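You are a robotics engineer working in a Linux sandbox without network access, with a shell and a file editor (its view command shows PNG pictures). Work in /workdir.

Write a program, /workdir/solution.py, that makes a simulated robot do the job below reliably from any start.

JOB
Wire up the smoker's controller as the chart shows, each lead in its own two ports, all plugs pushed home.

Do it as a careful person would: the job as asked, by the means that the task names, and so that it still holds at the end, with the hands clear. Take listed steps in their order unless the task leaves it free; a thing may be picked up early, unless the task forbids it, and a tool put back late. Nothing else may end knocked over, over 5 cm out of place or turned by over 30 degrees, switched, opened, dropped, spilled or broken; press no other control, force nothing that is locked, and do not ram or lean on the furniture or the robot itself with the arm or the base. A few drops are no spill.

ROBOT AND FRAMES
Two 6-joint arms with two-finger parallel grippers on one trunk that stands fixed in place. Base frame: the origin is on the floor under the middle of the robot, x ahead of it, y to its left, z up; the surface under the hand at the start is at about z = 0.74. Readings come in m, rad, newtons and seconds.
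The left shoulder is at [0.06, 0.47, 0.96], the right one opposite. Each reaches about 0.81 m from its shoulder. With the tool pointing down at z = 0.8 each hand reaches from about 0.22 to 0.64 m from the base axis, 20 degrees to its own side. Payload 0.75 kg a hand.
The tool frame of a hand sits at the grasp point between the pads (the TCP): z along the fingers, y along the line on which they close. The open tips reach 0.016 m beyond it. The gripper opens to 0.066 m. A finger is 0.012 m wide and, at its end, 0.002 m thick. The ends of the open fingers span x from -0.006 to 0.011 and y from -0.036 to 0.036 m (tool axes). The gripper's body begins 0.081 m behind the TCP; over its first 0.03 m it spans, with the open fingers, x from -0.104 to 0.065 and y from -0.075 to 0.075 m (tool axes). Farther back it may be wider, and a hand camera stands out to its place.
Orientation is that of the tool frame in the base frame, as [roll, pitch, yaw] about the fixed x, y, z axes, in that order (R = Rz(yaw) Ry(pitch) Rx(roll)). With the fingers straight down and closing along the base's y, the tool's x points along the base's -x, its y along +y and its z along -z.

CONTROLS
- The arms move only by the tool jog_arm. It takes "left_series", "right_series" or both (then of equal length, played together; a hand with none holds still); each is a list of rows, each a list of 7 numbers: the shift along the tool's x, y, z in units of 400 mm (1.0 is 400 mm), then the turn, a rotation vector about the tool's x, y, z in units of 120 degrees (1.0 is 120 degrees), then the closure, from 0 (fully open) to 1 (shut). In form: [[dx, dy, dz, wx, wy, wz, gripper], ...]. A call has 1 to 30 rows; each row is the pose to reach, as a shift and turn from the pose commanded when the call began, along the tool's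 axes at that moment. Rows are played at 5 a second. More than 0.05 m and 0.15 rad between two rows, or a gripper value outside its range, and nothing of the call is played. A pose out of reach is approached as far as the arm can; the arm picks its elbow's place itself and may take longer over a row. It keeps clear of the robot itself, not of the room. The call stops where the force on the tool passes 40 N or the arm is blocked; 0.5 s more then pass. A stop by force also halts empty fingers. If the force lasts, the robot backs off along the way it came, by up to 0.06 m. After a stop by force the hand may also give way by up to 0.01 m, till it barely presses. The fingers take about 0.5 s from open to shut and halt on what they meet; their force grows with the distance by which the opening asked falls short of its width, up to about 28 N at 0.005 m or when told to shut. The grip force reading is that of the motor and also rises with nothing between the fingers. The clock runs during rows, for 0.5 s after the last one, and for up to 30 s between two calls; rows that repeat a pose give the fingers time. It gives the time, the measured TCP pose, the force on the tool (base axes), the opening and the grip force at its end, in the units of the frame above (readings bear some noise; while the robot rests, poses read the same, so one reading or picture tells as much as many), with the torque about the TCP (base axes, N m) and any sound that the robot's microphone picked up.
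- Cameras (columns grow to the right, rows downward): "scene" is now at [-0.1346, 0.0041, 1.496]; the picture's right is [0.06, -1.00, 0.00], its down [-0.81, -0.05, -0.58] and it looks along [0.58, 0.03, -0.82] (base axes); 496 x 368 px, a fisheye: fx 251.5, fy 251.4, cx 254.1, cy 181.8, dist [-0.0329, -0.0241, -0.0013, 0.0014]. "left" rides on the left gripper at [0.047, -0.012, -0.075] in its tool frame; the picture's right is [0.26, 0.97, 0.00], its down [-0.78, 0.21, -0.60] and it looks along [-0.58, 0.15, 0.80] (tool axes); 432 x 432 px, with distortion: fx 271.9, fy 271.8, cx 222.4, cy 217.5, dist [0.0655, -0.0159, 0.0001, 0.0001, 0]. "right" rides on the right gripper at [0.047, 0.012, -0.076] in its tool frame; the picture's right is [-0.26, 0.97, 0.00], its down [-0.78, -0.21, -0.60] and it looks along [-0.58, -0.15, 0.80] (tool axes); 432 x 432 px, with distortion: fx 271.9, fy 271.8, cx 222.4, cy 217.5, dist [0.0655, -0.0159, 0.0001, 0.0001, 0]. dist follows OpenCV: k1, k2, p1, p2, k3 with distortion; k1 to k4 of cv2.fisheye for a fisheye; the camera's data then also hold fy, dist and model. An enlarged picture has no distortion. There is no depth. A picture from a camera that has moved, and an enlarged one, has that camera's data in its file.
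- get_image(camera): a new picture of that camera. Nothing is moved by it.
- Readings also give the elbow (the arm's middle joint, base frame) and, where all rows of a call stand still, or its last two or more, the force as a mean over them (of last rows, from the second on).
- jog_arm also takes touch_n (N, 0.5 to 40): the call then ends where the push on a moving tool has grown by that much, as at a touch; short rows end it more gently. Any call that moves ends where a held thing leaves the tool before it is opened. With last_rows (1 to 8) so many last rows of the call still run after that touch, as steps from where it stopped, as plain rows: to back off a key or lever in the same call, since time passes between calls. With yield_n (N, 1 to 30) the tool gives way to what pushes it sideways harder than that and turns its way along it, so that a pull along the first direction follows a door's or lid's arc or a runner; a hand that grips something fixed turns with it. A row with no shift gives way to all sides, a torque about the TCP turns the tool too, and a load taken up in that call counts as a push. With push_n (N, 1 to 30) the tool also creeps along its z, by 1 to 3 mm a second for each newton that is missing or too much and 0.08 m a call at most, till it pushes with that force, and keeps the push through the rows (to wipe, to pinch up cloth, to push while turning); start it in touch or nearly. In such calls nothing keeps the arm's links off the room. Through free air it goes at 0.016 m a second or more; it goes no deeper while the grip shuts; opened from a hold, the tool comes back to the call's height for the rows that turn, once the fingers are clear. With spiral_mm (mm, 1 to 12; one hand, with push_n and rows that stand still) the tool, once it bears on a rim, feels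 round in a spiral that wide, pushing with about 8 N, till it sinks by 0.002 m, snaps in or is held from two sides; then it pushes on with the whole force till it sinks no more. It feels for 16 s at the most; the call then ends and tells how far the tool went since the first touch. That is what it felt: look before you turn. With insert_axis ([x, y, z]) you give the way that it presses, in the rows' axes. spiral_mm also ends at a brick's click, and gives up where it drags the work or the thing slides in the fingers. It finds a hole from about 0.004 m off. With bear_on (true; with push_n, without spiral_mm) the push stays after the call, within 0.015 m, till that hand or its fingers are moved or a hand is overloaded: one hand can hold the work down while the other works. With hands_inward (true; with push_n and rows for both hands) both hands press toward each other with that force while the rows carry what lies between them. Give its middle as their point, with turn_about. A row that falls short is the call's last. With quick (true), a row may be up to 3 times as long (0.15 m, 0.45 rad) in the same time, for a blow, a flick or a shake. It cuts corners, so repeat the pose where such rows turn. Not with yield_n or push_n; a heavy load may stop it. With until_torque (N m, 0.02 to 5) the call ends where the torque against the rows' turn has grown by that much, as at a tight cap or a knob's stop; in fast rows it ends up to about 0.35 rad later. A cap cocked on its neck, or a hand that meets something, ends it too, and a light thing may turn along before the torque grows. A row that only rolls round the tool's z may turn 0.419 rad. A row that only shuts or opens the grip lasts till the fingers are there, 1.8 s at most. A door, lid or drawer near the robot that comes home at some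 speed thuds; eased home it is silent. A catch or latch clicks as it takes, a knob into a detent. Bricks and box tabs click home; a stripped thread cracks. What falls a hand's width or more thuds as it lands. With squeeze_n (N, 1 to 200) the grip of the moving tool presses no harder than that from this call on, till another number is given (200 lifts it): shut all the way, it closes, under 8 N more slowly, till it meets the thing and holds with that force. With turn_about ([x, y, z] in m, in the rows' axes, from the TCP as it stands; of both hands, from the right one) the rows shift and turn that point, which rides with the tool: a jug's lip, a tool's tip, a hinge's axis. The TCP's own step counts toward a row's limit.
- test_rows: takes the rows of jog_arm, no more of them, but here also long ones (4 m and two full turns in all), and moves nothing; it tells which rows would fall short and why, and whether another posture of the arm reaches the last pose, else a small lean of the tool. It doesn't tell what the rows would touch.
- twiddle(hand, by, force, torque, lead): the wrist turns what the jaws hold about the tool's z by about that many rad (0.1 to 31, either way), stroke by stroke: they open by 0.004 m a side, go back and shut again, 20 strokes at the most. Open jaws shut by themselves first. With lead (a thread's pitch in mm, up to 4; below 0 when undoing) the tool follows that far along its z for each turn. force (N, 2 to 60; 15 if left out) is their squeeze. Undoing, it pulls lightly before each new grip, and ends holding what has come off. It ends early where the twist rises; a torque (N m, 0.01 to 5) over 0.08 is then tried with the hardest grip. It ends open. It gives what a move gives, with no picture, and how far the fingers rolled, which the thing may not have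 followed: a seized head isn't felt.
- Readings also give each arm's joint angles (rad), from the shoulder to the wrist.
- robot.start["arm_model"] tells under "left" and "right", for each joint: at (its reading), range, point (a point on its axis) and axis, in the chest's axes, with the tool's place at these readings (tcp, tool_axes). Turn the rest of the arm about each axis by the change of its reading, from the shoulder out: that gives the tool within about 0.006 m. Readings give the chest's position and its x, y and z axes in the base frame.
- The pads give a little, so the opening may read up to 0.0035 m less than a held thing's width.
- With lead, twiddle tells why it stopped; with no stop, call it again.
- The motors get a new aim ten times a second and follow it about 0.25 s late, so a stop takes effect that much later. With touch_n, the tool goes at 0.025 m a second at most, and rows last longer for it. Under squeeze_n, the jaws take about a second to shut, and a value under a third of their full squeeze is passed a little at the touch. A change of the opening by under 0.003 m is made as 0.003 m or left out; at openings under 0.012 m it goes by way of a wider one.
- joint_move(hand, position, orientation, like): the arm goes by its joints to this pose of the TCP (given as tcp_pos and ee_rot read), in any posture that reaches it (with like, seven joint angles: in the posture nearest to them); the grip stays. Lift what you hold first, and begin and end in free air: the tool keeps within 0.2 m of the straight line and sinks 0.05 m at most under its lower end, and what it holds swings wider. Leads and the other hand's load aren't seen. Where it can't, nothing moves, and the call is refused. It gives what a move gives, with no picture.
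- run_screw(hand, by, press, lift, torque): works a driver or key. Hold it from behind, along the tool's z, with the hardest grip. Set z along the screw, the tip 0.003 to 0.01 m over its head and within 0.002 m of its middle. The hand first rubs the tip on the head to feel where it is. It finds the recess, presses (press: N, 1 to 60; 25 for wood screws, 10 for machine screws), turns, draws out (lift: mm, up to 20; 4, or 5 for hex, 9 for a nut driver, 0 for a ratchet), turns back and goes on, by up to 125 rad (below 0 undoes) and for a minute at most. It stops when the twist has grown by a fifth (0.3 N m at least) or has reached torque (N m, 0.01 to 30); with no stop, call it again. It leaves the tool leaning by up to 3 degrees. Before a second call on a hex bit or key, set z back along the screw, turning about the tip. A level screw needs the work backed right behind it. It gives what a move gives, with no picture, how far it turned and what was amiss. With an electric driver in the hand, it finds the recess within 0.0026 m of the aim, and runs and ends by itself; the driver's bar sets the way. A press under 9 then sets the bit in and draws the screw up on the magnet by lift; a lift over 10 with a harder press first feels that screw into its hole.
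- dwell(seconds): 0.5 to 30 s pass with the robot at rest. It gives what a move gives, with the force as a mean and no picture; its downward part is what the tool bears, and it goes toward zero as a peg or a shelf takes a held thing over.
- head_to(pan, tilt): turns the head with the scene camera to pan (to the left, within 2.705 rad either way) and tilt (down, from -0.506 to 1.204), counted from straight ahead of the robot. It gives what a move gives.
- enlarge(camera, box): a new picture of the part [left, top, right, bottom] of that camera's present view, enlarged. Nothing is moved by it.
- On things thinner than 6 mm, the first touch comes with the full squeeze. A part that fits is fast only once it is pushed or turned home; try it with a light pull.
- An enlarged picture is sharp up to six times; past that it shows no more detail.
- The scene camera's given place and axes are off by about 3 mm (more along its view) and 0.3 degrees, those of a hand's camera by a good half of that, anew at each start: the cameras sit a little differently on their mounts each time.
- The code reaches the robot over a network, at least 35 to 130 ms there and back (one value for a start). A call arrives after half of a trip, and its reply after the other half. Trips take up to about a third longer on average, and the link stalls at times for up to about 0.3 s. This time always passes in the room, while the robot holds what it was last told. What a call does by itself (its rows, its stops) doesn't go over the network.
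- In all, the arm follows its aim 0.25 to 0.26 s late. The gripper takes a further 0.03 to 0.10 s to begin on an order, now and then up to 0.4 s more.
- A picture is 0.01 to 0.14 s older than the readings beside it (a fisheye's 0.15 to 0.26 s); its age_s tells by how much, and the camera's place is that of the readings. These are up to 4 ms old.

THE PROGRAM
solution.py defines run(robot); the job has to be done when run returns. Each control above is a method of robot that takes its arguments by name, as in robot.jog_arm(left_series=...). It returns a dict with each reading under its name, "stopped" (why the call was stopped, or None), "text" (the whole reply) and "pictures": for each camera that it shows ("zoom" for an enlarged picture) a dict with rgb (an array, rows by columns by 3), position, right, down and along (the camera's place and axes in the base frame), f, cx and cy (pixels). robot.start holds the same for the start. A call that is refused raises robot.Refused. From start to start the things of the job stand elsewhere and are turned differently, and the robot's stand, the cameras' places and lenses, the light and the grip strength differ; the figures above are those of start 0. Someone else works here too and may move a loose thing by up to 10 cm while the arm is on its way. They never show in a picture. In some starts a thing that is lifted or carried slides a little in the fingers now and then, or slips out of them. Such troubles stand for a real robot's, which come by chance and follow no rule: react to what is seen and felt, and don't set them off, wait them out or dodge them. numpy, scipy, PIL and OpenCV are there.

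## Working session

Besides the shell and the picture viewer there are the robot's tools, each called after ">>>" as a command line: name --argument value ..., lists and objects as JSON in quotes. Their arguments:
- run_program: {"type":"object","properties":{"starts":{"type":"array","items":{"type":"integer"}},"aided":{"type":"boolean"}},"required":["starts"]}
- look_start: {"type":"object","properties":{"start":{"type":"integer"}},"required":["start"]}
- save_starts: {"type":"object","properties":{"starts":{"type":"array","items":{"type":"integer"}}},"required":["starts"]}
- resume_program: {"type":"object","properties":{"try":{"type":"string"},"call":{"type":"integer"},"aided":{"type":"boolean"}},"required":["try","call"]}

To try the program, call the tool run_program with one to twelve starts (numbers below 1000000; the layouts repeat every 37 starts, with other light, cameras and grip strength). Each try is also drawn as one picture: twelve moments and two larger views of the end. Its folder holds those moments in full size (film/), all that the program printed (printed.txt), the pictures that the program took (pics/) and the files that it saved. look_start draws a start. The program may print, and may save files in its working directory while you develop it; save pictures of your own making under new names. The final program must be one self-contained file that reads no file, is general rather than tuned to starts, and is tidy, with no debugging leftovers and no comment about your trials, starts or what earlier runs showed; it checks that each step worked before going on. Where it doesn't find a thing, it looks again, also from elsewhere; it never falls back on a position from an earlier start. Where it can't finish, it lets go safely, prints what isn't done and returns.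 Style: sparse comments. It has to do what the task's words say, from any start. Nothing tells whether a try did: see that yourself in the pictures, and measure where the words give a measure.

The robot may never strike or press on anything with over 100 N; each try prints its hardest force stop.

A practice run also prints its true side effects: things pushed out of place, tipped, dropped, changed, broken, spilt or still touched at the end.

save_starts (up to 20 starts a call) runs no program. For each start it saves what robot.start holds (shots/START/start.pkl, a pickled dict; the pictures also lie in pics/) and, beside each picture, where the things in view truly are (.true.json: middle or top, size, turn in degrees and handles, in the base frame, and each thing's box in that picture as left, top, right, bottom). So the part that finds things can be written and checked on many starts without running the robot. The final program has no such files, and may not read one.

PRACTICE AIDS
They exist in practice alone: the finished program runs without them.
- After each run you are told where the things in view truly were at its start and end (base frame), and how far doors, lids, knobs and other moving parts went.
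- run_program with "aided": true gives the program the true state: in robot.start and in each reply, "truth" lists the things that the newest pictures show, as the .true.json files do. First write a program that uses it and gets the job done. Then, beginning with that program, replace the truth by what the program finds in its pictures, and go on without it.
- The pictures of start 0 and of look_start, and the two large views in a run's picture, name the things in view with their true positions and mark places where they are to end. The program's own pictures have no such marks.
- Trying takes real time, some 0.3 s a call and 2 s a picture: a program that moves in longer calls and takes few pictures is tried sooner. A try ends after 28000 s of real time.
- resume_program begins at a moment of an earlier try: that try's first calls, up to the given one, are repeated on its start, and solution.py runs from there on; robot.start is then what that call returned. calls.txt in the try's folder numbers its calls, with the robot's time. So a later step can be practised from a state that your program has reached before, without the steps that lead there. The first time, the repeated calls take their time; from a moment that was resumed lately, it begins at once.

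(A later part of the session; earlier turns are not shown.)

```bash
cd /workdir; cat src/08_plan.py
```

```text
# Keeping clear of things

PINCH = np.array([0.002, 0.0, 0.0105])  # where the plug's axis passes between the pads, in tool axes
CART = np.array([[-1, -1, 0], [0.185, 1, 0.84]])
ARCHES = np.array([[[-0.04, -0.33, 0], [0.1, 0.33, 0.92]], [[-0.2, -0.45, 0], [0.1, 0.45, 0.82]]])
FOLDED = np.array([0, -0.2, 1.8, 0, 0, 0])
FIXED = np.array([[[x0, y0, 0], [x1, y1, top]] for x0, x1, y0, y1, top in BOXES + [
    UNIT, BASE, (0.045, 0.11, 0.125, 0.345, 0.83), (0.045, 0.11, -0.345, -0.125, 0.83),
    (0.052, 0.095, -0.095, -0.05, 0.825), (0.14, 1, -0.5, 0.5, 1.1)]])


def block_points(x0, x1, y0, y1, z0, z1):
    ticks = [np.linspace(a, b, int((b - a) / 0.014) + 2) for a, b in ((x0, x1), (y0, y1), (z0, z1))]
    pts = np.stack(np.meshgrid(*ticks), -1).reshape(-1, 3)
    return pts[((pts == pts.min(0)) | (pts == pts.max(0))).any(1)]


def finger_points(width):
    tips, roots = finger_corners(width).reshape(2, 2, 4, 3).transpose(1, 0, 2, 3)
    tips, roots = (np.concatenate([a, (a[:, :2] + a[:, 2:]) / 2], 1) for a in (tips, roots))
    return np.concatenate([(tips + (roots - tips) * t).reshape(-1, 3) for t in np.linspace(0, 1.3, 13) ** 1.3 / 1.4])


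def palm_points(hand):
    y = -0.012 * SIDE[hand]
    return np.vstack([block_points(-0.025, 0.025, -0.075, 0.075, -0.11, -0.081),
                      block_points(0.034, 0.062, y - 0.016, y + 0.016, -0.11, -0.076),
                      block_points(-0.087, -0.05, -0.022, 0.022, -0.11, -0.081),
                      block_points(-0.104, -0.09, -0.022, 0.022, -0.12, -0.1),
                      block_points(-0.03, 0.03, -0.032, 0.032, -0.22, -0.12)])


PALM = {hand: palm_points(hand) for hand in SIDE}


def gap(pts, blocks):
    blocks = np.reshape(blocks, (-1, 1, 2, 3))
    out = np.maximum(blocks[:, :, 0] - pts, pts - blocks[:, :, 1])
    return (norm(np.maximum(out, 0), axis=2) + np.minimum(out.max(2), 0)).min()


def gap_to_rod(pts, a, b):
    t = np.clip((pts - a) @ (b - a) / ((b - a) @ (b - a)), 0, 1)
    return norm(pts - a - t[:, None] * (b - a), axis=1).min()


def ramp(value, fine, bad):
    return max(0.0, (value - fine) / (bad - fine)) ** 2


def stations(path):
    return [path[0]] + [a + (b - a) * t for a, b in zip(path, path[1:])
                        for t in np.linspace(0, 1, int(np.abs(b - a).max() / 0.08) + 2)[1:]]


def leaning(azimuth, tilt, camera_up):
    """A tool that points down and, by the tilt, toward the azimuth."""
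    z = heading(azimuth) * np.sin(tilt) - UP * np.cos(tilt)
    x = heading(azimuth) * np.cos(tilt) + UP * np.sin(tilt)
    return frame(z, x if camera_up else -x, np.zeros(3))


def placed(T, point, at):
    """The same turn of the tool, with one of its points at a given place."""
    return pose(T[:3, :3], at - T[:3, :3] @ point)


def grip_pose(plug, tilt, yaw=0.0, flip=1, roll=0.0):
    """The fingers lean over the cable and point toward the pin; flipped, the other way round; rolled, from one side."""
    axis = flip * rz(yaw) @ plug.axis
    down = rotm(axis * roll) @ unit(axis * axis[2] - UP)
    pinch = PINCH + UP * abs(roll) * (0.007 + 0.018 * abs(tilt))  # the lower finger has to stay above the table
    return placed(frame(axis * np.sin(tilt) + down * np.cos(tilt), axis, np.zeros(3)), pinch, plug.centre - plug.axis * 0.002)


def lifted(T, height):
    """A pose higher up, in the plane between the fingers."""
    return shifted(T, height * unit(UP - T[:3, 1] * T[2, 1]))


def rake_pose(tip, way, turn):
    """Shut fingers with their tip on the table, leaning the way they are to be drawn."""
    T = frame(-UP - way * 0.36, rz(turn) @ way, np.zeros(3))
    return placed(T, [0.002, 0, 0.016], [*tip[:2], TABLE + 0.0012])


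def gripped(colour, tilt, flip=1):
    axis = flip * np.array([np.cos(tilt), 0, np.sin(tilt)])
    return Plug(colour, PINCH + axis * 0.002, axis)


def upright(held, azimuth, face):
    """The tool pose that stands the held plug, pin down, with its face at a given place."""
    R = frame(-UP, heading(azimuth), np.zeros(3)) @ inv(frame(held.axis, UP, np.zeros(3)))
    return placed(R, held.face, face)


def dangling(held, azimuth, swing, toward, lean, at):
    """The tool pose that holds a plug aloft, leaning from upright so that its lead hangs to one side."""
    turn = pose(rotm(np.cross(UP, toward) * lean) @ rz(swing), np.zeros(3))
    return placed(turn @ upright(held, azimuth, np.zeros(3)), held.centre, at)


class Room:
    def __init__(self, board):
        self.board, self.seated = board, {}

    def clearance(self, hand, T, width):
        """The gaps of the hand's body and of its fingers to the fixed things and seated plugs."""
        gaps = []
        for pts in (apply(T, PALM[hand]), apply(T, finger_points(width))):
            local = self.board.local(pts)
            plugs = [gap_to_rod(local, PORTS[i], PORTS[i] + UP * (BODY - 0.003)) - RADIUS for i in self.seated]
            gaps.append(min(gap(local, FIXED), gap(pts, CART), *plugs))
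        return min(gaps[0], apply(T, PALM[hand])[:, 2].min() - TABLE), gaps[1]

    def margins(self, arm, q, width):
        T = arm.tool(q)
        return np.array([min(self.clearance(arm.hand, T, width)), T[2, 3] - TABLE - 0.016])

    def passable(self, arm, path, width, least):
        ends = np.minimum(self.margins(arm, path[0], width), self.margins(arm, path[-1], width))
        least = np.minimum(least, ends - 0.2 * np.abs(ends) - 0.0003)
        return all((self.margins(arm, q, width) >= least).all() for q in stations(path)[1:])

    def exposure(self, arm, path):
        """How far the hand goes within or close by the space where plugged leads arch."""
        poses = [arm.tool(q) for q in stations(path)]
        hand = np.vstack([PALM[arm.hand], finger_points(arm.width)])[::3]
        near = [sum(min(ramp(gap(self.board.local(apply(T, hand)), block), 0.06, 0), 1) for block in ARCHES) for T in poses]
        return np.convolve(near, [0.5, 0.5], 'valid') @ norm(np.diff([T[:3, 3] for T in poses], axis=0), axis=1)

    def travel(self, arm, goal, least=0.02):
        """Move by the joints, folding the arm on the way as far as keeps it off things and leads."""
        def folded(q, share):
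            return q + (FOLDED - q) * (FOLDED != 0) * share

        def cost(path):
            return np.abs(np.diff(path, axis=0)).max(1).sum() + (30 * self.exposure(arm, path) if self.seated else 0)

        paths = [[arm.q, folded(arm.q, a), folded(goal, b), goal] for a, b in product((0, 0.3, 0.6, 1), repeat=2)]
        for path in sorted(paths, key=cost):
            if self.passable(arm, path, arm.width, least):
                return arm.follow([q for before, q in zip(path, path[1:]) if (q != before).any()])
        raise Trouble(f'the {arm.hand} arm finds no free way')


# Choosing what to do next

TILTS = rad([40, 32, 24])
YAWS = rad([0, 15, -15, 30, -30, 45, -45])
ROLLS = rad([0, 15, -15])
AZIMUTHS = rad(np.arange(-60, 61, 10))
LAYS = np.pi + rad(np.arange(-70, 71, 10))
SWINGS, LEANS = rad([0, 20, -20, 40, -40]), rad([30, 20, 45])
SPRING = 0.213  # how far from its port a lead lets its free plug lie
ALOFT = TABLE + 0.32  # held this high, a lead's other plug just leaves the table
RELEASE, RAKE = 0.024, 0.07
SPECK = 15  # fewer points than this are not taken for a piece of cable
NEVER = 50.0

Grip = namedtuple('Grip', 'cost arm plug tilt yaw flip opening roll', defaults=[0.0])
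Move = namedtuple('Move', 'cost grip port azimuth lay')


def cheapest(options):
    return min((option for option in options if option and option.cost < NEVER), key=lambda option: option.cost, default=None)


def price(option):
    return option.cost if option else NEVER


def side_leans(tilt):
    return ROLLS if abs(tilt) < rad(22) else ROLLS[:1]


def strain(arm, T):
    q = arm.solve(T, 0.07)
    if q is None or q[2] < 0.6:
        return NEVER
    return ramp(q[2], 1.0, 0.65) + ramp(q[4], 0.42, 0.22) + ramp(np.minimum(q - Q_LOW, Q_HIGH - q).min(), 0.3, 0.1)


class Planner:
    """Weighs the ways to take a plug and to seat it, for the room as it is now."""

    def __init__(self, job):
        self.job, self.room, self.arms, self.ports = job, job.room, list(job.arms.values()), job.board.ports
        self.known = {}

    def crowding(self, arm, T, width, spare=0.0):
        body, fingers = self.room.clearance(arm.hand, T, width)
        if body - spare < 0.004 or fingers < 0.0002:
            return NEVER
        return ramp(body - spare, 0.02, 0.008) + ramp(fingers, 0.006, 0.002)

    def clutter(self, plug, yaw, opening, reach):
        """How much the other leads lie in the way of the fingertips."""
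        pts = np.vstack([pts for colour, pts in self.job.strands.items() if colour != plug.colour] + [np.ones(3) * 9])
        ahead, aside = ((pts - plug.centre) @ rz(bearing(plug.axis) + yaw))[:, :2].T
        off = np.hypot(np.maximum(np.abs(ahead + 0.003) - 0.009, 0), np.maximum(np.abs(aside) - opening / 2 - 0.003, 0))
        return ramp(off.min(), reach, 0)

    def peril(self, colour, origin, way, reach):
        """The cost of laying a lead out where its free plug, which may kick, could knock another off the table."""
        if ('brink', colour) not in self.known:
            loose = [pts for other, pts in self.job.strands.items() if other != colour and len(self.job.open_ports(other)) == 2]
            pts = np.vstack(loose + [np.ones((SPECK, 3)) * 9])
            self.known['brink', colour] = pts, np.clip((0.115 - self.job.brink(pts)) / 0.04, 0, 1)
        pts, weight = self.known['brink', colour]
        ahead, aside = ((pts - origin) @ rz(way))[:, :2].T
        astray = np.clip((rad(45) - np.abs(np.arctan2(aside, ahead))) / rad(25), 0, 1)
        return 12 * np.sort(weight * astray * np.clip((reach - np.hypot(ahead, aside)) / 0.05, 0, 1))[-SPECK]

    def grip(self, arm, plug, tilt, flip=1, foreseen=False, spare=0.004, rolls=ROLLS[:1]):
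        best = Grip(NEVER, arm, plug, tilt, 0.0, flip, 0.0)
        for roll, yaw in product(rolls, YAWS[:5] if foreseen else YAWS):
            T = grip_pose(plug, tilt, yaw, flip, roll)
            base = (yaw / rad(24)) ** 2 + 6 * abs(roll) + self.job.setbacks(arm, plug, tilt, yaw)
            if base < best.cost:
                base += strain(arm, T) + strain(arm, lifted(T, 0.08))
            if base < best.cost and np.abs(arm.solve(T) - arm.solve(lifted(T, 0.08))).max() > 1:
                continue
            for room, risk in ((0.0095, 0), (0.004, 0.6))[bool(roll):1 if foreseen else 2]:
                opening = 2 * (RADIUS / np.cos(yaw) + 0.005 * abs(np.tan(yaw)) + room)
                if base + risk < best.cost:
                    clutter = 2 * self.clutter(plug, yaw, opening, 0.03) if foreseen else 3 * self.clutter(plug, yaw, opening, 0.007)
                    cost = base + risk + clutter + self.crowding(arm, T, opening, spare)
                    best = min(best, Grip(cost, arm, plug, tilt, yaw, flip, opening, roll), key=price)
        return best

    def stance(self, arm, held, port, azimuth):
        T = upright(held, azimuth, self.ports[port])
        cost = strain(arm, T) + strain(arm, shifted(T, [-0.03, 0, 0.05])) + 0.5 * azimuth ** 2
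        return cost + self.crowding(arm, T, RELEASE) if cost < NEVER else NEVER

    def stances(self, arm, tilt, port):
        key = arm.hand, tilt, port
            costs = np.array([self.stance(arm, gripped(None, tilt), port, azimuth) for azimuth in AZIMUTHS])
            isolated = np.convolve(costs < NEVER, [1, 0, 1], 'same') == 0
            self.known[key] = costs + 3 * isolated + ramp(tilt, rad(40), rad(24)) + self.job.refusals(arm, tilt, port)

    def second(self, plug, port, foreseen=False):
        """The best way to bring the free plug of a lead that has one end in."""
        moves = []
        for arm, tilt in product(self.arms, TILTS):
            costs = self.stances(arm, tilt, port)
            if costs.min() < price(cheapest(moves)):
                grip = self.grip(arm, plug, tilt, 1, foreseen)
                moves.append(Move(grip.cost + costs.min(), grip, port, AZIMUTHS[costs.argmin()], None))
        return cheapest(moves)

    def laid_out(self, colour, port, lay, reach=SPRING):
        return Plug(colour, (self.ports[port] + heading(lay) * reach) * [1, 1, 0] + UP * LYING, heading(lay))

    def outlook(self, colour, port, other):
        """The cost of the second end, for each direction in which the free plug may be laid."""
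        if (colour, port) not in self.known:
            costs = [min(price(self.second(self.laid_out(colour, port, lay), other, True)), 14) for lay in LAYS]
            costs = np.convolve(np.pad(costs, 1, constant_values=14), [0.25, 0.5, 0.25], 'valid')
            self.known[colour, port] = costs + [ramp(abs(lay - np.pi), rad(40), rad(60)) for lay in LAYS]
        return self.known[colour, port]

    def can_lay(self, arm, tilt, port, azimuth, lay):
        key = arm.hand, tilt, port, azimuth, lay
            at = (self.ports[port] + heading(lay) * 0.175) * [1, 1, 0] + UP * ALOFT
            poses = (dangling(gripped(None, tilt), azimuth, swing, heading(lay), lean, at) for swing, lean in product(SWINGS, LEANS))
            self.known[key] = any(arm.solve(T) is not None for T in poses)

    def first(self, grip):
        """The best port for this grip, and the way to lay the lead's other end."""
        colour, moves = grip.plug.colour, []
        apart = np.abs(wrap(LAYS[None, :] - AZIMUTHS[:, None] - np.pi))
        draped = np.where(apart < rad(25), NEVER, np.clip((rad(60) - apart) / rad(22), 0, None) ** 2)
        for port, other in (self.job.wiring[colour], self.job.wiring[colour][::-1]):
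            stances = self.stances(grip.arm, grip.tilt, port)
            if grip.cost + stances.min() < NEVER:
                perils = [self.peril(colour, self.ports[port], lay, 0.34) for lay in LAYS]
                costs = stances[:, None] + draped + self.outlook(colour, port, other) + perils
                for i, j in zip(*np.unravel_index(np.argsort(costs, axis=None), costs.shape)):
                    if costs[i, j] >= NEVER or self.can_lay(grip.arm, grip.tilt, port, AZIMUTHS[i], LAYS[j]):
                        moves.append(Move(grip.cost + costs[i, j], grip, port, AZIMUTHS[i], LAYS[j]))
                        break
        return cheapest(moves)

    def fresh(self, arm, colour):
        """The cost of a lead that lies well for this arm."""
        return price(cheapest(self.first(Grip(0, arm, gripped(colour, tilt), tilt, 0, 1, 0)) for tilt in TILTS))

    def good_places(self, colour):
        """Ways for a plug of this lead to lie, each with the cost of what is left to do from there."""
        if colour not in self.known:
            places, front, ports = [], self.ports[0, 0], self.job.open_ports(colour)
            if len(ports) == 1:
                port = sum(self.job.wiring[colour]) - ports[0]
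                tried = [plug for plug in self.job.shifts if plug.colour == colour]
                for lay, cost in zip(LAYS, self.outlook(colour, port, ports[0])):
                    plug = self.laid_out(colour, port, lay, SPRING + 0.012 + 0.008 * min(len(tried), 2))
                    places.append((cost + sum(plug.axis @ other.axis > 0.96 for other in tried), plug))
            for taker in self.arms if len(ports) == 2 else ():
                cost = self.fresh(taker, colour)
                for x, y, turn in product((0.1, 0.13, 0.16), np.arange(-0.3, 0.31, 0.05), rad([78, 90, 102, -78, -90, -102])):
                    plug = Plug(colour, [front - x, y, LYING], heading(turn))
                    tail = plug.centre - plug.axis * 0.33
                    if cost < NEVER and abs(tail[0] - front + 0.135) < 0.045 and abs(tail[1]) < 0.45:
                        risk = 3 * self.clutter(plug, 0, 0.034, 0.025) + self.peril(colour, plug.centre, turn + np.pi, 0.38)
                        places.append((cost + strain(taker, grip_pose(plug, TILTS[0])) + risk, plug))
            self.known[colour] = sorted(places, key=lambda place: place[0])
        return self.known[colour]

    def resting_place(self, arm, held, flip):
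        """Where this arm should lay the held plug; gives the cost and the tool's pose."""
        best = NEVER, None
        for cost, plug in self.good_places(held.colour):
            T = placed(grip_pose(plug, np.arcsin(flip * held.axis[2]), 0, flip), held.centre, plug.centre)
            if cost < best[0]:
                cost += strain(arm, T) + strain(arm, shifted(T, UP * 0.05))
            if cost < best[0]:
                best = min(best, (cost + self.crowding(arm, T, 0.03, 0.004), T), key=lambda place: place[0])
        return best

    def shift(self, plug):
        """The best way to lay a plug anew, with whatever grip it allows."""
        moves = []
        for arm, tilt, flip in product(self.arms, rad([20, 0, 40, -20, -35]), (1, -1)):
            grip = self.grip(arm, plug, tilt, flip, rolls=side_leans(tilt))
            extra = 3 + ramp(tilt, 0, rad(-35)) + 0.3 * (flip < 0)
            if grip.cost + extra < price(cheapest(moves)):
                cost = self.resting_place(arm, gripped(plug.colour, tilt, flip), flip)[0]
                moves.append(Move(grip.cost + extra + cost, grip, None, None, None))
        return cheapest(moves)

    def next_step(self, plugs, ports):
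        """The best move with one of these plugs of a lead, whose open ports are given."""
        if len(ports) == 1:
            moves = [self.second(plug, ports[0]) for plug in plugs]
        else:
            moves = [self.first(self.grip(arm, plug, tilt)) for arm, plug, tilt in product(self.arms, plugs, TILTS)]
        if price(cheapest(moves)) > 3.3:
            moves += [self.shift(plug) for plug in plugs]
        return cheapest(moves)

    def rake(self):
        """The best way to draw a lead that offers no grip into the open, with shut fingers set behind its cable."""
        moves, middle = [], self.ports[0, 0] - 0.14
        for colour, pts in self.job.strands.items():
            for point in pts[::12] if self.job.open_ports(colour) and len(pts) > 4 * SPECK else ():
                way = heading(0) * np.sign(middle - point[0])
                tip = point - way * 0.012
                if not 0.06 < abs(middle - point[0]) < 0.14 or self.job.brink(tip) < 0.01 or norm(pts - tip, axis=1).min() < 0.008:
                    continue
                base = sum(10 + 3 * (norm(tip - other) < 0.03) for other in self.job.raked) + 3 * norm(point - pts.mean(0))
                for arm, turn in product(self.arms, rad([0, 90, 180, 270])):
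                    T = rake_pose(tip, way, turn)
                    cost = base + sum(strain(arm, shifted(T, d)) for d in (0, way * RAKE, -T[:3, 2] * 0.08))
                    if cost < price(cheapest(moves)):
                        cost += self.crowding(arm, T, 0, 0.004) + min(self.crowding(arm, shifted(T, -way * 0.006), 0), 3)
                        moves.append(Move(cost, Grip(cost, arm, Plug(colour, tip, way), 0.0, turn, 1, 0.0), None, None, None))
        return cheapest(moves)

    def retake(self, port, anew):
        """The best way to take a seated plug, to push it in again or to lay its lead anew."""
        colour, moves = self.room.seated.pop(port), []
        for arm, tilt in product(self.arms, TILTS):
            plug = Plug(colour, self.ports[port] + UP * BODY / 2, -UP)
            costs = self.stances(arm, tilt, port) + [self.job.setbacks(arm, plug, tilt, azimuth) for azimuth in AZIMUTHS]
            grip = Grip(costs.min(), arm, plug, tilt, AZIMUTHS[costs.argmin()], 1, RELEASE)
            moves.append(self.first(grip) if anew else Move(grip.cost, grip, port, grip.yaw, None))
        self.room.seated[port] = colour
        return cheapest(moves)
```

```bash
cd /workdir; cat src/07_arm.py; cat src/01_geom.py
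```

```text
# Driving the soft arms

BAND = np.array([0.003, 0.02, 0.007, 0.002, 0.003, 0.002])  # rad of command that friction takes up
STIFFNESS = np.array([200.0, 170, 300, 50, 95, 20])
FIX_DOUBT = np.r_[[0.05] * 6, 0.006, 0.006, 0.002, 0.002, 0.002, 0.003, [0.004] * 3]
SPAN = 0.066


class Arm:
    """Joint vectors are as the motors read them; poses are true ones, through the learned fix."""

    def __init__(self, robot, hand):
        self.robot, self.hand = robot, hand
        self.fix, self.sightings = np.zeros(15), []  # joint offsets, base shift, camera mount
        self.read(robot.start)
        self.order, self.centre = fk(hand, self.q), np.zeros(6)
        self.closure, self.heard, self.upset = 0.0, '', False
        self.lens = View(robot.start['pictures'][hand])
        self.white = white_point(self.lens.rgb)
        self.mount = inv(fk(hand, self.q)) @ self.lens.given

    def sharpen(self, q, T):
        weight = np.repeat([1e4, 1e3], 3)
        J = jacobian(self.hand, q) * weight[:, None]
        return q + np.linalg.solve(J.T @ J + np.eye(6) * 400 ** 2, J.T @ (twist(fk(self.hand, q), T) * weight))

    def read(self, reply):
        get = {key: reply.get(f'{self.hand}_{key}') for key in ('joint angles', 'ee_rot', 'tcp_pos', 'gripper_width', 'force')}
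        T = pose(Rotation.from_euler('xyz', get['ee_rot']).as_matrix(), get['tcp_pos'])
        self.q = self.sharpen(np.delete(np.array(get['joint angles'], float), 2), T)
        self.width, self.borne = get['gripper_width'], get['force'][2]
        self.reply = reply

    def tool(self, q, fix=None):
        fix = self.fix if fix is None else fix
        return shifted(fk(self.hand, q + fix[:6]), fix[6:9])

    def camera(self, q, fix=None):
        return self.tool(q, fix) @ self.mount @ nudge((self.fix if fix is None else fix)[9:])

    @property
    def T(self):
        return self.tool(self.q)

    def solve(self, T, margin=0.04):
        found = ik(self.hand, shifted(T, -self.fix[6:9]))
        if found:
            q = wrap(found[0] - self.fix[:6])
            if (q > Q_LOW + margin).all() and (q < Q_HIGH - margin).all() and q[4] > 2 * margin:
                return q
        return None

    def reach(self, T):
        q = self.solve(T, 0.01)
        if q is None:
            raise Trouble(f'the {self.hand} arm does not reach there')
        return q

    def look(self, pts=None, pad=0):
        """A picture from this hand, enlarged round the given points."""
        if pts is None:
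            view = View(self.robot.get_image(camera=self.hand)['pictures'][self.hand])
        else:
            self.lens.T = self.camera(self.q)
            view = View(self.robot.enlarge(camera=self.hand, box=self.lens.box(pts, pad))['pictures']['zoom'])
        view.q = self.sharpen(self.q, view.given @ inv(self.mount))
        view.T, view.white = self.camera(view.q), self.white
        free = np.ones(view.rgb.shape[:2], np.uint8)
        for corners in finger_corners(self.width):
            uv = np.clip(view.project(apply(self.tool(view.q), corners)), -9999, 9999)
            cv2.fillConvexPoly(free, cv2.convexHull(np.int32(uv)), 0)
        view.free = cv2.erode(free, np.ones((7, 7), np.uint8))
        return view

    def learn(self, view, covariance):
        wobble = np.diag(np.repeat([0.0006, 0.002], 3) ** 2)
        self.sightings.append((view.q, view.T, np.linalg.cholesky(np.linalg.inv(covariance + wobble)).T))

        def misfit(fix):
            errors = [(inv(T) @ self.camera(q, fix), W) for q, T, W in self.sightings]
            return np.r_[np.ravel([W @ np.r_[D[:3, 3], rotv(D[:3, :3])] for D, W in errors]), fix / FIX_DOUBT]

        sol = least_squares(misfit, self.fix, x_scale=FIX_DOUBT, loss='soft_l1', f_scale=2, max_nfev=12)
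        self.fix = sol.x
        return norm(sol.fun[-21:-15])

    def ordered(self):
        found = ik(self.hand, self.order)
        return min(found, key=lambda q: np.abs(q - self.q).sum()) if found else self.q + self.centre

    def play(self, aims, step=0.04, hold=0):
        """Send joint aims as rows."""
        rows, last = [], self.ordered()
        for aim in aims:
            poses = [fk(self.hand, last + (aim - last) * t) for t in np.linspace(0, 1, 7)]
            rates = np.array([twist(a, b) for a, b in zip(poses, poses[1:])]) * 6
            n = int(max(norm(rates[:, :3], axis=1).max() / step, norm(rates[:, 3:], axis=1).max() / 0.135,
                        np.abs(aim - last).max() / 0.25)) + 1
            rows += [fk(self.hand, last + (aim - last) * k / n) for k in range(1, n + 1)]
            last = aim
        rows += [rows[-1] if rows else self.order] * hold
        self.heard = ''
        for i in range(0, len(rows), 30):
            steps = [inv(self.order) @ T for T in rows[i:i + 30]]
            series = [[*map(float, np.r_[D[:3, 3] / 0.4, rotv(D[:3, :3]) / rad(120), self.closure])] for D in steps]
            try:
                reply = self.robot.jog_arm(**{self.hand + '_series': series})
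            except self.robot.Refused as refusal:
                raise self.halted(f'refused to move: {refusal}')
            self.read(reply)
            self.heard += str(reply.get('heard') or '')
            self.upset |= 'pop' in self.heard or bool(reply['stopped'])
            self.order = rows[i:i + 30][-1]
            if reply['stopped'] or 'out of reach' in reply['text']:
                raise self.halted(reply['stopped'] or 'fell short of a pose')

    def halted(self, why):
        self.order, self.centre = fk(self.hand, self.q), np.zeros(6)
        return Trouble(f'the {self.hand} arm {why}')

    def follow(self, path, step=0.04, free=True, hold=0):
        """Go along joint waypoints, leading each joint by its friction."""
        last, aims = self.q, []
        lead = np.clip((self.ordered() - self.q - self.centre) / BAND, -1, 1)
        for q in path:
            moving = np.abs(q - last) > 0.0006
            lead = np.where(moving, np.sign(q - last), lead)
            if not aims and len(path) > 1:
                aims.append(last + self.centre + BAND * lead)
            aims.append(q + self.centre + BAND * lead)
            before, last = last, q
        self.play(aims, step, hold)
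        if free:
            slack = self.ordered() - self.q
            slid = (self.q - before) * lead > 0.002
            self.centre += 0.7 * slid * (slack - BAND * lead - self.centre)
            self.centre = np.clip(self.centre, slack - BAND, slack + BAND)

    def straight(self, goal, step=0.02):
        start = self.T
        e = twist(start, goal)
        n = int(max(norm(e[:3]) / step, norm(e[3:]) / 0.12)) + 1
        path = [self.reach(pose(rotm(e[3:] * k / n) @ start[:3, :3], start[:3, 3] + e[:3] * k / n)) for k in range(1, n + 1)]
        if n > 1 and np.abs(np.diff(path, axis=0)).max() > 1:
            raise Trouble(f'the {self.hand} wrist would have to swing round')
        return path

    def aimed(self, q, point, place):
        """The joints that bring a point of the tool to a place, the wrist staying as it is."""
        q = q.copy()
        for _ in range(3):
            at = apply(self.tool(q), point)
            J = np.array([apply(self.tool(q + d), point) - at for d in np.eye(6)[:3] * 1e-4]).T / 1e-4
            q[:3] += np.linalg.solve(J.T @ J + np.eye(3) * 0.001, J.T @ (place - at))
            q[2] = np.clip(q[2], 0.6, 2.9)
        return q

    def sweep(self, start, point, route, goal):
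        """Waypoints that take a point of the tool along a route of (place, share of the wrist's turn)."""
        path = [start]
        stations = [(apply(self.tool(start), point), 0), *route, (apply(self.tool(goal), point), 1)]
        for (a, s), (b, t) in zip(stations, stations[1:]):
            n = int(max(norm(b - a) / 0.028, (t - s) * np.abs(goal - start)[3:].sum() / 0.15)) + 1
            for k in np.arange(1, n + 1) / n:
                wrist = start[3:] + (goal - start)[3:] * (s + (t - s) * k)
                path.append(self.aimed(np.r_[path[-1][:3], wrist], point, a + (b - a) * k))
        return path[1:-1] + [goal]

    def slide(self, way):
        """Waypoints that shift the tool, turning it only where its reach leaves no choice."""
        try:
            return self.straight(shifted(self.T, way))
        except Trouble:
            return self.sweep(self.q, np.zeros(3), [], self.aimed(self.q, np.zeros(3), self.T[:3, 3] + way))

    def line(self, goal, step=0.02, free=True):
        self.follow(self.straight(goal, step), step * 1.3, free)

    def settle(self, goal, tolerance=0.001, tries=3):
        for _ in range(tries):
            if norm(twist(self.T, goal)[:3]) > tolerance:
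                self.line(goal)

    def press(self, goal, point, force):
        """Aim beyond a pose by as much as gives this force at a point of the tool."""
        lever = self.T[:3, :3] @ point
        give = jacobian(self.hand, self.q).T @ np.r_[force, np.cross(lever, force)] / STIFFNESS
        self.play([self.reach(goal) + self.centre + give + BAND * np.clip(give / 0.002, -1, 1)], 0.01, 2)

    def relax(self):
        self.play([self.q + self.centre], 0.02, 1)

    def fingers(self, width, rows=3):
        self.closure = float(np.clip(1 - width / SPAN, 0, 1))
        self.play([], hold=rows)

"""Wire the smoker's controller as its chart shows."""
from collections import namedtuple
from contextlib import suppress
from itertools import product

import cv2
import numpy as np
from scipy import ndimage
from scipy.optimize import least_squares, linear_sum_assignment
from scipy.spatial.transform import Rotation

SIDE = {'left': 1.0, 'right': -1.0}
UP = np.array([0.0, 0.0, 1.0])
STAR = np.array([[1.0, 0, 0], [-1, 0, 0], [0, 1, 0], [0, -1, 0]])
rad = np.radians
norm = np.linalg.norm


class Trouble(Exception):
    pass


# Geometry

def unit(v):
    return np.asarray(v, float) / (norm(v) + 1e-12)


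def rx(a):
    c, s = np.cos(a), np.sin(a)
    return np.array([[1, 0, 0], [0, c, -s], [0, s, c]])


def ry(a):
    c, s = np.cos(a), np.sin(a)
    return np.array([[c, 0, s], [0, 1, 0], [-s, 0, c]])


def rz(a):
    c, s = np.cos(a), np.sin(a)
    return np.array([[c, -s, 0], [s, c, 0], [0, 0, 1]])


def rotm(v):
    return cv2.Rodrigues(np.array(v, float))[0]


def rotv(R):
    return Rotation.from_matrix(R).as_rotvec()


def pose(R, p):
    T = np.eye(4)
    T[:3, :3], T[:3, 3] = R, p
    return T


def nudge(x):
    return pose(rotm(x[3:]), x[:3])


def inv(T):
    return pose(T[:3, :3].T, -T[:3, :3].T @ T[:3, 3])


def apply(T, pts):
    return np.asarray(pts, float) @ T[:3, :3].T + T[:3, 3]


def shifted(T, d):
    return pose(T[:3, :3], T[:3, 3] + d)


def twist(A, B):
    return np.r_[B[:3, 3] - A[:3, 3], rotv(B[:3, :3] @ A[:3, :3].T)]


def heading(a):
    return np.array([np.cos(a), np.sin(a), 0.0])


def bearing(v):
    return np.arctan2(v[1], v[0])


def wrap(a):
    return (a + np.pi) % (2 * np.pi) - np.pi


def across(axis):
    u = unit(np.cross(axis, np.eye(3)[np.argmin(np.abs(axis))]))
    return u, np.cross(axis, u)


def frame(z, x, p):
    z = unit(z)
    x = unit(x - z * np.dot(x, z))
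    return pose(np.array([x, np.cross(z, x), z]).T, p)


def grid(x0, x1, y0, y1, step, z):
    """Points of a level plane laid out like a picture taken from above by the robot."""
    X, Y = np.meshgrid(np.arange(x1, x0 - step / 2, -step), np.arange(y1, y0 - step / 2, -step), indexing='ij')
    return np.dstack([X, Y, np.full_like(X, z)])


# Arm kinematics

Q_LOW = np.array([-3.054, -1.815, 0.035, -3.054, -1.832, -3.054])
Q_HIGH = np.array([3.054, 1.221, 3.106, 3.054, 2.199, 3.054])
UPPER, FORE, HAND, CRANK = np.hypot(0.05955, 0.3), 0.3, 0.1998, np.arctan2(0.05955, 0.3)
FLANGE = np.array([[0.0, 0, 1], [0, 1, 0], [-1, 0, 0]])


def shoulder(hand):
    return np.array([0.06, 0.47 * SIDE[hand], 0.96])


def links(hand, q):
    s = -SIDE[hand]
    R = rz(s * q[0]) @ ry(q[1])
    elbow = shoulder(hand) + R @ [0.05955, 0, 0.3]
    R = R @ ry(q[2] - np.pi / 2)
    wrist = elbow + R[:, 0] * FORE
    R = R @ rx(s * q[3]) @ ry(q[4]) @ rx(s * q[5])
    return elbow, wrist, pose(R @ FLANGE, wrist + R[:, 0] * HAND)


def fk(hand, q):
    return links(hand, q)[2]


def ik(hand, T):
    s = -SIDE[hand]
    w = T[:3, 3] - HAND * T[:3, 2] - shoulder(hand)
    d = norm(w)
    if not 0.14 < d < UPPER + FORE - 1e-4:
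        return []
    lean = np.arctan2(np.hypot(w[0], w[1]), w[2]) - np.arccos((d * d + UPPER ** 2 - FORE ** 2) / (2 * d * UPPER))
    bend = np.pi - np.arccos((UPPER ** 2 + FORE ** 2 - d * d) / (2 * UPPER * FORE))
    M = (rz(bearing(w)) @ ry(lean + bend - np.pi / 2)).T @ T[:3, :3] @ FLANGE.T
    return [np.array([s * bearing(w), lean - CRANK, bend + CRANK, s * np.arctan2(k * M[1, 0], -k * M[2, 0]),
                      k * np.arccos(np.clip(M[0, 0], -1, 1)), s * np.arctan2(k * M[0, 1], k * M[0, 2])]) for k in (1, -1)]


def jacobian(hand, q):
    T = fk(hand, q)
    J = np.zeros((6, 6))
    for i in range(6):
        D = fk(hand, q + 1e-5 * np.eye(6)[i])
        W = D[:3, :3] @ T[:3, :3].T
        J[:, i] = np.r_[D[:3, 3] - T[:3, 3], W[2, 1], W[0, 2], W[1, 0]] / 1e-5
    return J
```

```bash
cd /workdir; ls runs | tail -30; grep -h -B2 -A1 "brink" runs/032_*/printed.txt | grep -v survey | head -80
```

```text
025_start23
026_start19
027_start20
028_start20
029_start19
030_start49
030_start50
030_start51
030_start52
030_start53
030_start54
030_start55
030_start56
030_start57
030_start58
030_start59
030_start60
031_start50
032_start86
032_start87
032_start88
032_start89
032_start90
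032_start91
032_start92
032_start93
032_start94
032_start95
032_start96
032_start97
 set down 2. [0.3939 0.05  0.7475] [-0.0039 1.   -0.  ]
 brink [0.0719]
MARK 485 t 683
--
 set down 1.1698 [ 0.3686 -0.05  0.7475] [ 0.0005 -1.   -0.  ]
 brink [0.0966]
MARK 569 t 768
--
 set down 0.4733 [ 0.3679 -0.05  0.7475] [ 0.0036 -1.   -0.  ]
 brink [0.0891]
MARK 488 t 692
--
 set down 10.5 [0.3546 0.25  0.7475] [ 0.0101 0.9999 -0.  ]
 brink [0.121]
MARK 91 t 140
--
 set down 0.4639 [0.3949 0.05  0.7475] [ 0.0105 0.9999 -0.  ]
 brink [0.1148]
MARK 376 t 559
--
 set down 1.3724 [ 0.3949 -0.05  0.7475] [-0.0098 -1.   -0.  ]
 brink [0.0058]
 brink [0.0156]
 brink [0.09]
MARK 503 t 780
--
 set down 0.4708 [ 0.3557 -0.05  0.7475] [ 0.0173 -0.9998 -0.  ]
 brink [0.1225]
MARK 472 t 675
```

```bash
cd /workdir; cat dev/sum.sh; cat dev/why.py; cat dev/ed.py; cat dev/virt2.py; cat dev/stats2.py
```

```text
#!/bin/bash
# short account of runs
for d in /workdir/runs/$1_start${2:-*}; do echo "== $(basename $d)"; python3 - $d <<'P'
import sys,re
out=''
for l in open(sys.argv[1]+'/printed.txt'):
    l=l.rstrip(); w=l.split()
    if not w: continue
    if w[0]=='MOVE':
        m=re.match(r'MOVE (\d+) (\w)\w+ (\w\w\w)\w* \[(.*?)\] port (\w+) \[(.*?)\] (\S+) ?(\w*)',l)
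        xy=[float(x) for x in m[4].split()]; a=[round(float(x)) for x in m[6].split()]
        out+=f'\n{m[1]} {m[2]} {m[3]} {xy[0]:.2f},{xy[1]:.2f} p{m[5]} {a} {"flip" if m[7]=="-1" else ""}{m[8]}'.replace(', ',' ')
    elif w[0]=='dab': out+='.'
    elif w[0]=='ring' and float(w[1])<0.55: out+='?'
    elif w[0]=='lay': out+=' L'+w[4]
    elif w[0]=='seated': out+=' '+w[1][0]+'%.1f'%float(l.split('[')[1].split(']')[0].split()[2])
    elif w[0] in('Trying','GAVE','DONE','Traceback') or 'Error' in w[0]: out+=' !'+l.replace('Trying again: the ','')[:70]
    elif w[0]=='inspect': last=l
print(out.strip())
P
done
import sys
exec(open('/workdir/dev/load.py').read())
def load(run,n):
    L=record(run); return restore(f'/workdir/runs/{run}/state_{n}.pkl',Feed(L))
def table(job,plug,tilts=(40,20,0,-20,-35),yaws=(0,15,-15,30,-30,45,-45),op=0.024):
    P=Planner(job)
    print('plug local',job.board.local(plug.centre))
    for arm in P.arms:
        for flip in (1,-1):
            for t in tilts:
                row=[]
                for y in yaws:
                    T=grip_pose(plug,rad(t),rad(y),flip)
                    s=strain(arm,T)+strain(arm,shifted(T,UP*0.08))
                    opening = 2 * (RADIUS / np.cos(rad(y)) + 0.005 * abs(np.tan(rad(y))) + 0.004)
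                    b,f=job.room.clearance(arm.hand,T,opening)
                    row.append('     --      ' if s>=NEVER else f'{s:4.1f}/{b*1000:3.0f}/{f*1000:3.0f} ')
                if any('/' in r for r in row): print(arm.hand[0],f'{flip:2d} {t:3d}',*row)
if __name__=='__main__':
    job=load('025_start19',445); job.strands={}
    for p in (Plug('orange',[0.455,-0.034,LYING],heading(rad(90)),0.9),Plug('orange',[0.466,-0.367,LYING],heading(rad(-84)),0.9)): table(job,p)
    job=load('025_start20',427); job.strands={}
    for p in (Plug('red',[0.204,0.297,LYING],heading(rad(90)),0.9),Plug('red',[0.204,-0.033,LYING],heading(rad(-90)),0.9)): table(job,p)
class Ed:
    def __init__(s,name): import glob; s.p=glob.glob(f'/workdir/src/{name}*')[0]; s.s=open(s.p).read()
    def sub(s,old,new,cnt=1):
        assert s.s.count(old)>=1,old
        s.s=s.s.replace(old,new) if cnt==0 else s.s.replace(old,new,cnt); s.save(); return s
    def block(s,start,end,new):
        a=s.s.index(start); b=s.s.index(end,a+1) if end else len(s.s); s.s=s.s[:a]+new+s.s[b:]; s.save(); return s
    def save(s): open(s.p,'w').write(s.s)
"""order of moves from recorded first surveys; perception and contact are stubbed"""
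exec(open('/workdir/dev/why.py').read().split("if __name__")[0])
def say(*a): pass
def mark(j): pass
def follow(s,path,step=0.04,free=True,hold=0): s.q=np.array(path[-1])
Arm.follow=follow; Arm.play=lambda s,*a,**k: None
def fingers(s,w,rows=3): s.closure=1-w/SPAN; s.width=max(w,0.0137)
Arm.fingers=fingers
class V(Job):
    def survey(s,v): pass
    def overview(s): pass
    def inspect(s): pass
    def search(s,c): print(' [seek',*list(c)[:2],end=']'); return None
    def sight(s,arm,plug,spread): return Plug(plug.colour,plug.centre,plug.axis,1)
    def in_hand(s,arm,held): return held
    def insert(s,arm,held,port,az): arm.line(upright(held,az,s.board.ports[port])); s.trail=[]; arm.fingers(RELEASE); s.room.seated[port]=held.colour
    def perform(s,m):
        c=m.grip.plug.colour; P=Planner(s); per=0
        if m.lay is not None: per=P.peril(c,s.board.ports[m.port],m.lay,0.34)
        if m.lay is not None or m.port is None: print(f" {m.grip.arm.hand[0]}-{c[:3]}{'S' if m.port is None else m.port}"+(f'/{np.degrees(m.lay-np.pi):.0f}' if m.lay else '')+f"({m.cost:.1f}{f' P{per:.1f}' if per>0.3 else ''})",end='')
        s.robot.n=0; s.strands[c]=np.zeros((0,3)); Job.perform(s,m);  s.covered={k:0 for k in s.covered}
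        if m.port is None:
            p=gripped(c,m.grip.tilt,m.grip.flip).moved(m.grip.arm.T); p.fit=1; s.loose[c]=[p]
            if len(s.open_ports(c))==2: s.loose[c].append(Plug(c,p.centre-p.axis*0.33,-p.axis,1)); s.strands[c]=p.centre-p.axis*np.linspace(0,0.33,500)[:,None]
        elif m.lay is not None: s.loose[c]=[Plug(c,(s.board.ports[m.port]+heading(m.lay)*.2)*[1,1,0]+UP*LYING,heading(m.lay),1)]
for run in sys.argv[1:]:
    run=run.replace('_','_start'); n=sorted(int(f.split('_')[-1][:-4]) for f in glob.glob(f'/workdir/runs/{run}/state_*'))
    job=load(run,n[0]); b=load(run,n[1]); job.loose,job.strands,job.covered=b.loose,b.strands,b.covered; job.__class__=V; job.mishaps=(Trouble,)
    for a in job.arms.values(): a.borne=0
    job.strands={c:p[within(job.board.local(p),TABLETOP)] for c,p in job.strands.items()}
    print('\n'+run[-2:],f'{job.board.T[0,3]:.2f}',*[f'{c[0]}{np.sort(job.brink(p))[SPECK]*100:.0f}' for c,p in job.strands.items() if len(p)>SPECK and np.sort(job.brink(p))[SPECK]<0.115],end=':')
    try: job.wire()
    except Trouble as t: print(' GAVE UP',t,end='')
    sys.stdout.flush()
import sys,re,glob,numpy as np
def parse(d):
    ev=[];front=None
    for l in open(d+'/printed.txt'):
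        w=l.split()
        if not w: continue
        if front is None and "{'" in l: front=[float(x) for x in l.split(']')[0].strip('[ ').split()]
        if w[0]=='survey':
            ev.append(('S',{t[:3]:[[float(x) for x in p.split('/')] for p in t.split(':')[1].split(',')] for t in w[1:]}))
        elif w[0]=='MOVE':
            m=re.match(r'MOVE (\d+) (\w)\w+ (\w\w\w)\w* \[(.*?)\] port (\w+) \[(.*?)\] (\S+) ?(\w*)',l)
            ev.append(('M',dict(n=int(m[1]),hand=m[2],c=m[3],xy=[float(x) for x in m[4].split()],port=m[5],a=[round(float(x)) for x in m[6].split()],flip=m[7],tag=m[8],info='')))
        elif w[0] in('lay','set','bring','Trying') and ev and ev[-1][0]=='M': ev[-1][1]['info']+=l.strip()[:70]+';'
    return front,ev
if __name__=='__main__':
  for d in sorted(sum([glob.glob(f'/workdir/runs/{r}_start*') for r in sys.argv[2:]],[])):
    front,ev=parse(d)
    if not front: continue
    for a,m,b in zip(ev,ev[1:],ev[2:]):
        if a[0]+m[0]+b[0]!='SMS': continue
        m=m[1]; name=d.split('/')[-1].replace('start','')
        if sys.argv[1]=='shift' and 'set down' in m['info']:
            n=len([p for p in a[1].get(m['c'],[]) if p[3]>0.6])
            v=[[float(x) for x in t.split()] for t in re.findall(r'\[(.*?)\]',m['info'])]
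            src=min(a[1][m['c']],key=lambda p:abs(p[0]-m['xy'][0])+abs(p[1]-m['xy'][1]))
            print(name,m['n'],m['hand'],m['c'],n,'tilt',m['a'][0],m['flip'],f"from {src[0]-front[0]:.2f},{src[1]:.2f},{src[2]:.0f} to {v[0][0]-front[0]:.2f},{v[0][1]:.2f},{np.degrees(np.arctan2(v[1][1],v[1][0])) if len(v)>1 else 0:.0f} ->",[f'{p[0]-front[0]:.2f},{p[1]:.2f},{p[2]:.0f}' for p in b[1].get(m['c'],[])])
        if sys.argv[1]=='kick':
            for c in a[1]:
                if c==m['c']: continue
                for p in a[1][c]:
                    if p[3]<0.7: continue
                    qs=[q for q in b[1].get(c,[]) if np.cos(np.radians(q[2]-p[2]))>-0.3]
                    q=min(qs,key=lambda q:np.hypot(q[0]-p[0],q[1]-p[1]),default=None)
                    if q is None or np.hypot(q[0]-p[0],q[1]-p[1])>0.02:
                        print(name,m['n'],m['hand'],m['c'],'p'+m['port'],m['a'][2:],m['info'][:18],'|',c,f'{p[0]-front[0]:.2f},{p[1]:.2f} ->',q and f'{q[0]-p[0]:.2f},{q[1]-p[1]:.2f}')
```

```bash
cd /workdir; cat dev/load.py; for s in 86 87 88 89 90 91 92 93 94 95 96 97; do grep -h -B12 "set down" runs/032_start$s/printed.txt | grep -E "MOVE|set down|in hand" | sed "s/^/$s /"; done
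```

```text
import sys, pickle, glob, time; sys.path.insert(0,'/workdir/dev')
from mont import mont
for _f in sorted(glob.glob('/workdir/src/0*.py')): exec(compile(open(_f).read(),_f,'exec'))
np.set_printoptions(precision=4,suppress=True,linewidth=170)
exec(open('/workdir/dev/rec.py').read())
def record(run): return pickle.load(open(glob.glob(f'/workdir/runs/{run}')[0]+'/log.pkl','rb'))
class Feed:
    "serves the recorded reply number i to whatever is asked"
    def __init__(s,L): s.L=L; s.start=Rec.unpack(s,L[0][2]); s.i=0
    def __getattr__(s,n): return lambda **k: Rec.unpack(s,s.L[s.i][2])
def hand_view(job,i):
    L=job.robot.L; arm=job.arms[L[i][1]['camera']]
    j=max(k for k in range(i) if 'left_tcp_pos' in L[k][2]); arm.read(L[j][2]); job.robot.i=i
    return arm.look() if L[i][0]=='get_image' else arm.look(np.array([[0,0,0.]]))
def replay_board(run):
    L=record(run); rec=Rec(None,glob.glob(f'/workdir/runs/{run}')[0]+'/log.pkl',10**6); job=Job(rec); job.find_board()
    job.robot=Feed(L)
    for a in job.arms.values(): a.robot=job.robot
    return job,L
def old_board(s):
    L=record(f'011_start{s}'); wide=View(L[0]['pic']); white=white_point(wide.rgb)
    V=[View(e['pic']) for e in L]
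    b=Board(spot_board(wide)[1],V[1:4])
    for v in V: v.white=white; v.T=v.given@b.camera_error
    return b,V,L
def harvested(pattern,kind):
    out=[]
    for f in sorted(glob.glob(f'/workdir/dev/h_{pattern}.pkl')):
        for e in pickle.load(open(f,'rb')):
            if e['kind']==kind:
                v=View.__new__(View); v.__dict__.update(e['view']); v.masks=None; e['view']=v; e['run']=f.split('h_')[1][:-4]
                e['given']=Plug(*e['given']); e['seen']=e['seen'] and Plug(*e['seen']); out.append(e)
    return out
87 MOVE 421 right red [ 0.3804 -0.0546] port None [20. 0. 0. 0.] 1 
87  in hand 1 0.6125 [3.7 0.1 9.7] [ 0.2 20.5] 0.0137
87  set down 0.6476 [ 0.2482 -0.0204 0.7475] [-0.941 -0.3385 -0.  ]
87 MOVE 442 right red [ 0.3053 -0.039 ] port None [0. 0. 0. 0.] 1 
87  in hand 7 0.5437 [ 2.5 0.1 10. ] [0.7326 0.6602] 0.0137
87  set down 1.4108 [ 0.2811 -0.0932 0.7475] [-0.7742 -0.6329 -0.  ]
87 MOVE 464 right red [ 0.3103 -0.093 ] port None [-20.  0.  0.  0.] -1 
87  in hand 7 0.55 [0.8 0.2 8.9] [ 0.8 20.5] 0.0135
87  set down 1.8014 [ 0.2331 -0.0259 0.7475] [-0.935 -0.3546 -0.  ]
87 MOVE 488 left red [ 0.3153 -0.035 ] port None [0. 0. 0. 0.] 1 
87  in hand 7 0.5375 [ 5.4 0.3 12.1] [-0.3717 0.7415] 0.0135
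87  set down 0.6701 [0.275 0.2115 0.7475] [-0.7702 0.6378 -0.  ]
88 MOVE 438 right red [ 0.268 -0.089] port None [20. 0. 0. 0.] 1 
88  in hand 1 0.6062 [ 5.2 -0.5 11.4] [-0.1 19.2] 0.0136
88  set down 0.6764 [ 0.2435 -0.021  0.7475] [-0.9847 -0.1745 -0.  ]
89 MOVE 103 left red [0.4046 0.214 ] port None [ 0. 15. 0. 0.] 1 
89  in hand 7 0.5375 [4. 0.6 8.4] [-0.2 -2.2] 0.0136
89  set down 0.0967 [0.284 0.2642 0.7475] [-1.   -0.0029 0.  ]
89 MOVE 261 left purple [0.4116 0.217 ] port None [ 0. 15. 0. 0.] 1 
89  in hand 1 0.6188 [3.2 0.8 9.2] [-1.3261 -0.8933] 0.0136
89  set down 0.2549 [0.2833 0.1142 0.7475] [-0.9997 -0.0231 0.  ]
90 MOVE 321 left red [0.4612 0.329 ] port None [0. 0. 0. 0.] 1 
90  in hand 1 0.5625 [ 2.7 0.5 10.2] [-0.1 3.7] 0.0136
90  set down 0.2717 [0.2795 0.3656 0.7475] [-0.7674 0.6412 -0.  ]
91 MOVE 326 right yellow [ 0.446 -0.26 ] port None [0. 0. 0. 0.] 1 
91  in hand 1 0.5687 [ 4.7 0. 10.6] [-0.5995 1.0306] 0.0134
91  set down 0.0908 [ 0.3305 -0.2538 0.7475] [-0.9999 -0.0105 -0.  ]
91 MOVE 463 left purple [0.415 0.305] port None [0. 0. 0. 0.] 1 
91  in hand 1 0.6687 [ 3.5 -0.3 8.9] [-0.225  1.4271] 0.0137
91  set down 2. [0.3939 0.05  0.7475] [-0.0039 1.   -0.  ]
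92 MOVE 294 left red [0.5015 0.543 ] port None [0. 0. 0. 0.] 1 
92  in hand 7 0.525 [ 4.1 0.8 10.5] [ 0.3228 -1.6705] 0.0136
92  set down 0.2501 [0.3262 0.5159 0.7475] [-0.7624 0.6471 0.  ]
92 MOVE 546 right orange [ 0.4365 -0.361 ] port None [0. 0. 0. 0.] 1 
92  in hand 1 0.675 [ 4.  0. 12.5] [-0.  3.4] 0.0136
92  set down 1.1698 [ 0.3686 -0.05  0.7475] [ 0.0005 -1.   -0.  ]
93 MOVE 315 right yellow [ 0.4335 -0.115 ] port None [0. 0. 0. 0.] -1 
93  in hand 5 0.6312 [-0.3 -0.2 8.4] [-0.6 -2. ] 0.0135
93  set down 0.8167 [ 0.3177 -0.1294 0.7475] [-0.871 -0.4914 0.  ]
93 MOVE 467 right orange [ 0.4515 -0.023 ] port None [0. 0. 0. 0.] 1 ROLL
93  in hand 1 0.6687 [ 3.4 -0. 11.1] [-0.2047 0.6024] 0.0137
93  set down 0.4733 [ 0.3679 -0.05  0.7475] [ 0.0036 -1.   -0.  ]
94 MOVE 69 left red [0.2012 0.297 ] port None [0. 0. 0. 0.] 1 ROLL
94  in hand 1 0.6562 [ 3.7 0.2 12.4] [0.5767 0.3535] 0.0136
94  set down 10.5 [0.3546 0.25  0.7475] [ 0.0101 0.9999 -0.  ]
94 MOVE 532 left blue [0.3472 0.064 ] port None [0. 0. 0. 0.] 1 
94  in hand 7 0.6687 [1.9 0.5 7.5] [-0.9812 -0.7046] 0.0136
94  set down 0.6121 [0.2748 0.0256 0.7475] [-0.8745 0.4851 0.  ]
96 MOVE 354 left yellow [0.4671 0.253 ] port None [0. 0. 0. 0.] 1 
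96  in hand 1 0.6937 [ 4.2 -0.3 9.6] [0.6 2.2] 0.0134
96  set down 0.4639 [0.3949 0.05  0.7475] [ 0.0105 0.9999 -0.  ]
96 MOVE 466 right orange [ 0.5381 -0.594 ] port None [0. 0. 0. 0.] 1 
96  in hand 1 0.6188 [ 4.2 0.2 10.3] [0.5591 0.0444] 0.0136
96  set down 1.3724 [ 0.3949 -0.05  0.7475] [-0.0098 -1.   -0.  ]
97 MOVE 323 right red [ 0.3716 -0.218 ] port None [20. 15. 0. 0.] 1 
97  in hand 7 0.6937 [ 7.7 -0.1 10.5] [ 0.9 21.8] 0.0138
97  set down 0.6837 [ 0.2472 -0.0268 0.7475] [-0.9875 -0.1574 -0.0001]
97 MOVE 449 right orange [ 0.4746 -0.465 ] port None [0. 0. 0. 0.] 1 
97  in hand 1 0.7375 [ 2.4 0. 11.3] [-0.9939 1.7304] 0.0138
97  set down 0.4708 [ 0.3557 -0.05  0.7475] [ 0.0173 -0.9998 -0.  ]
```

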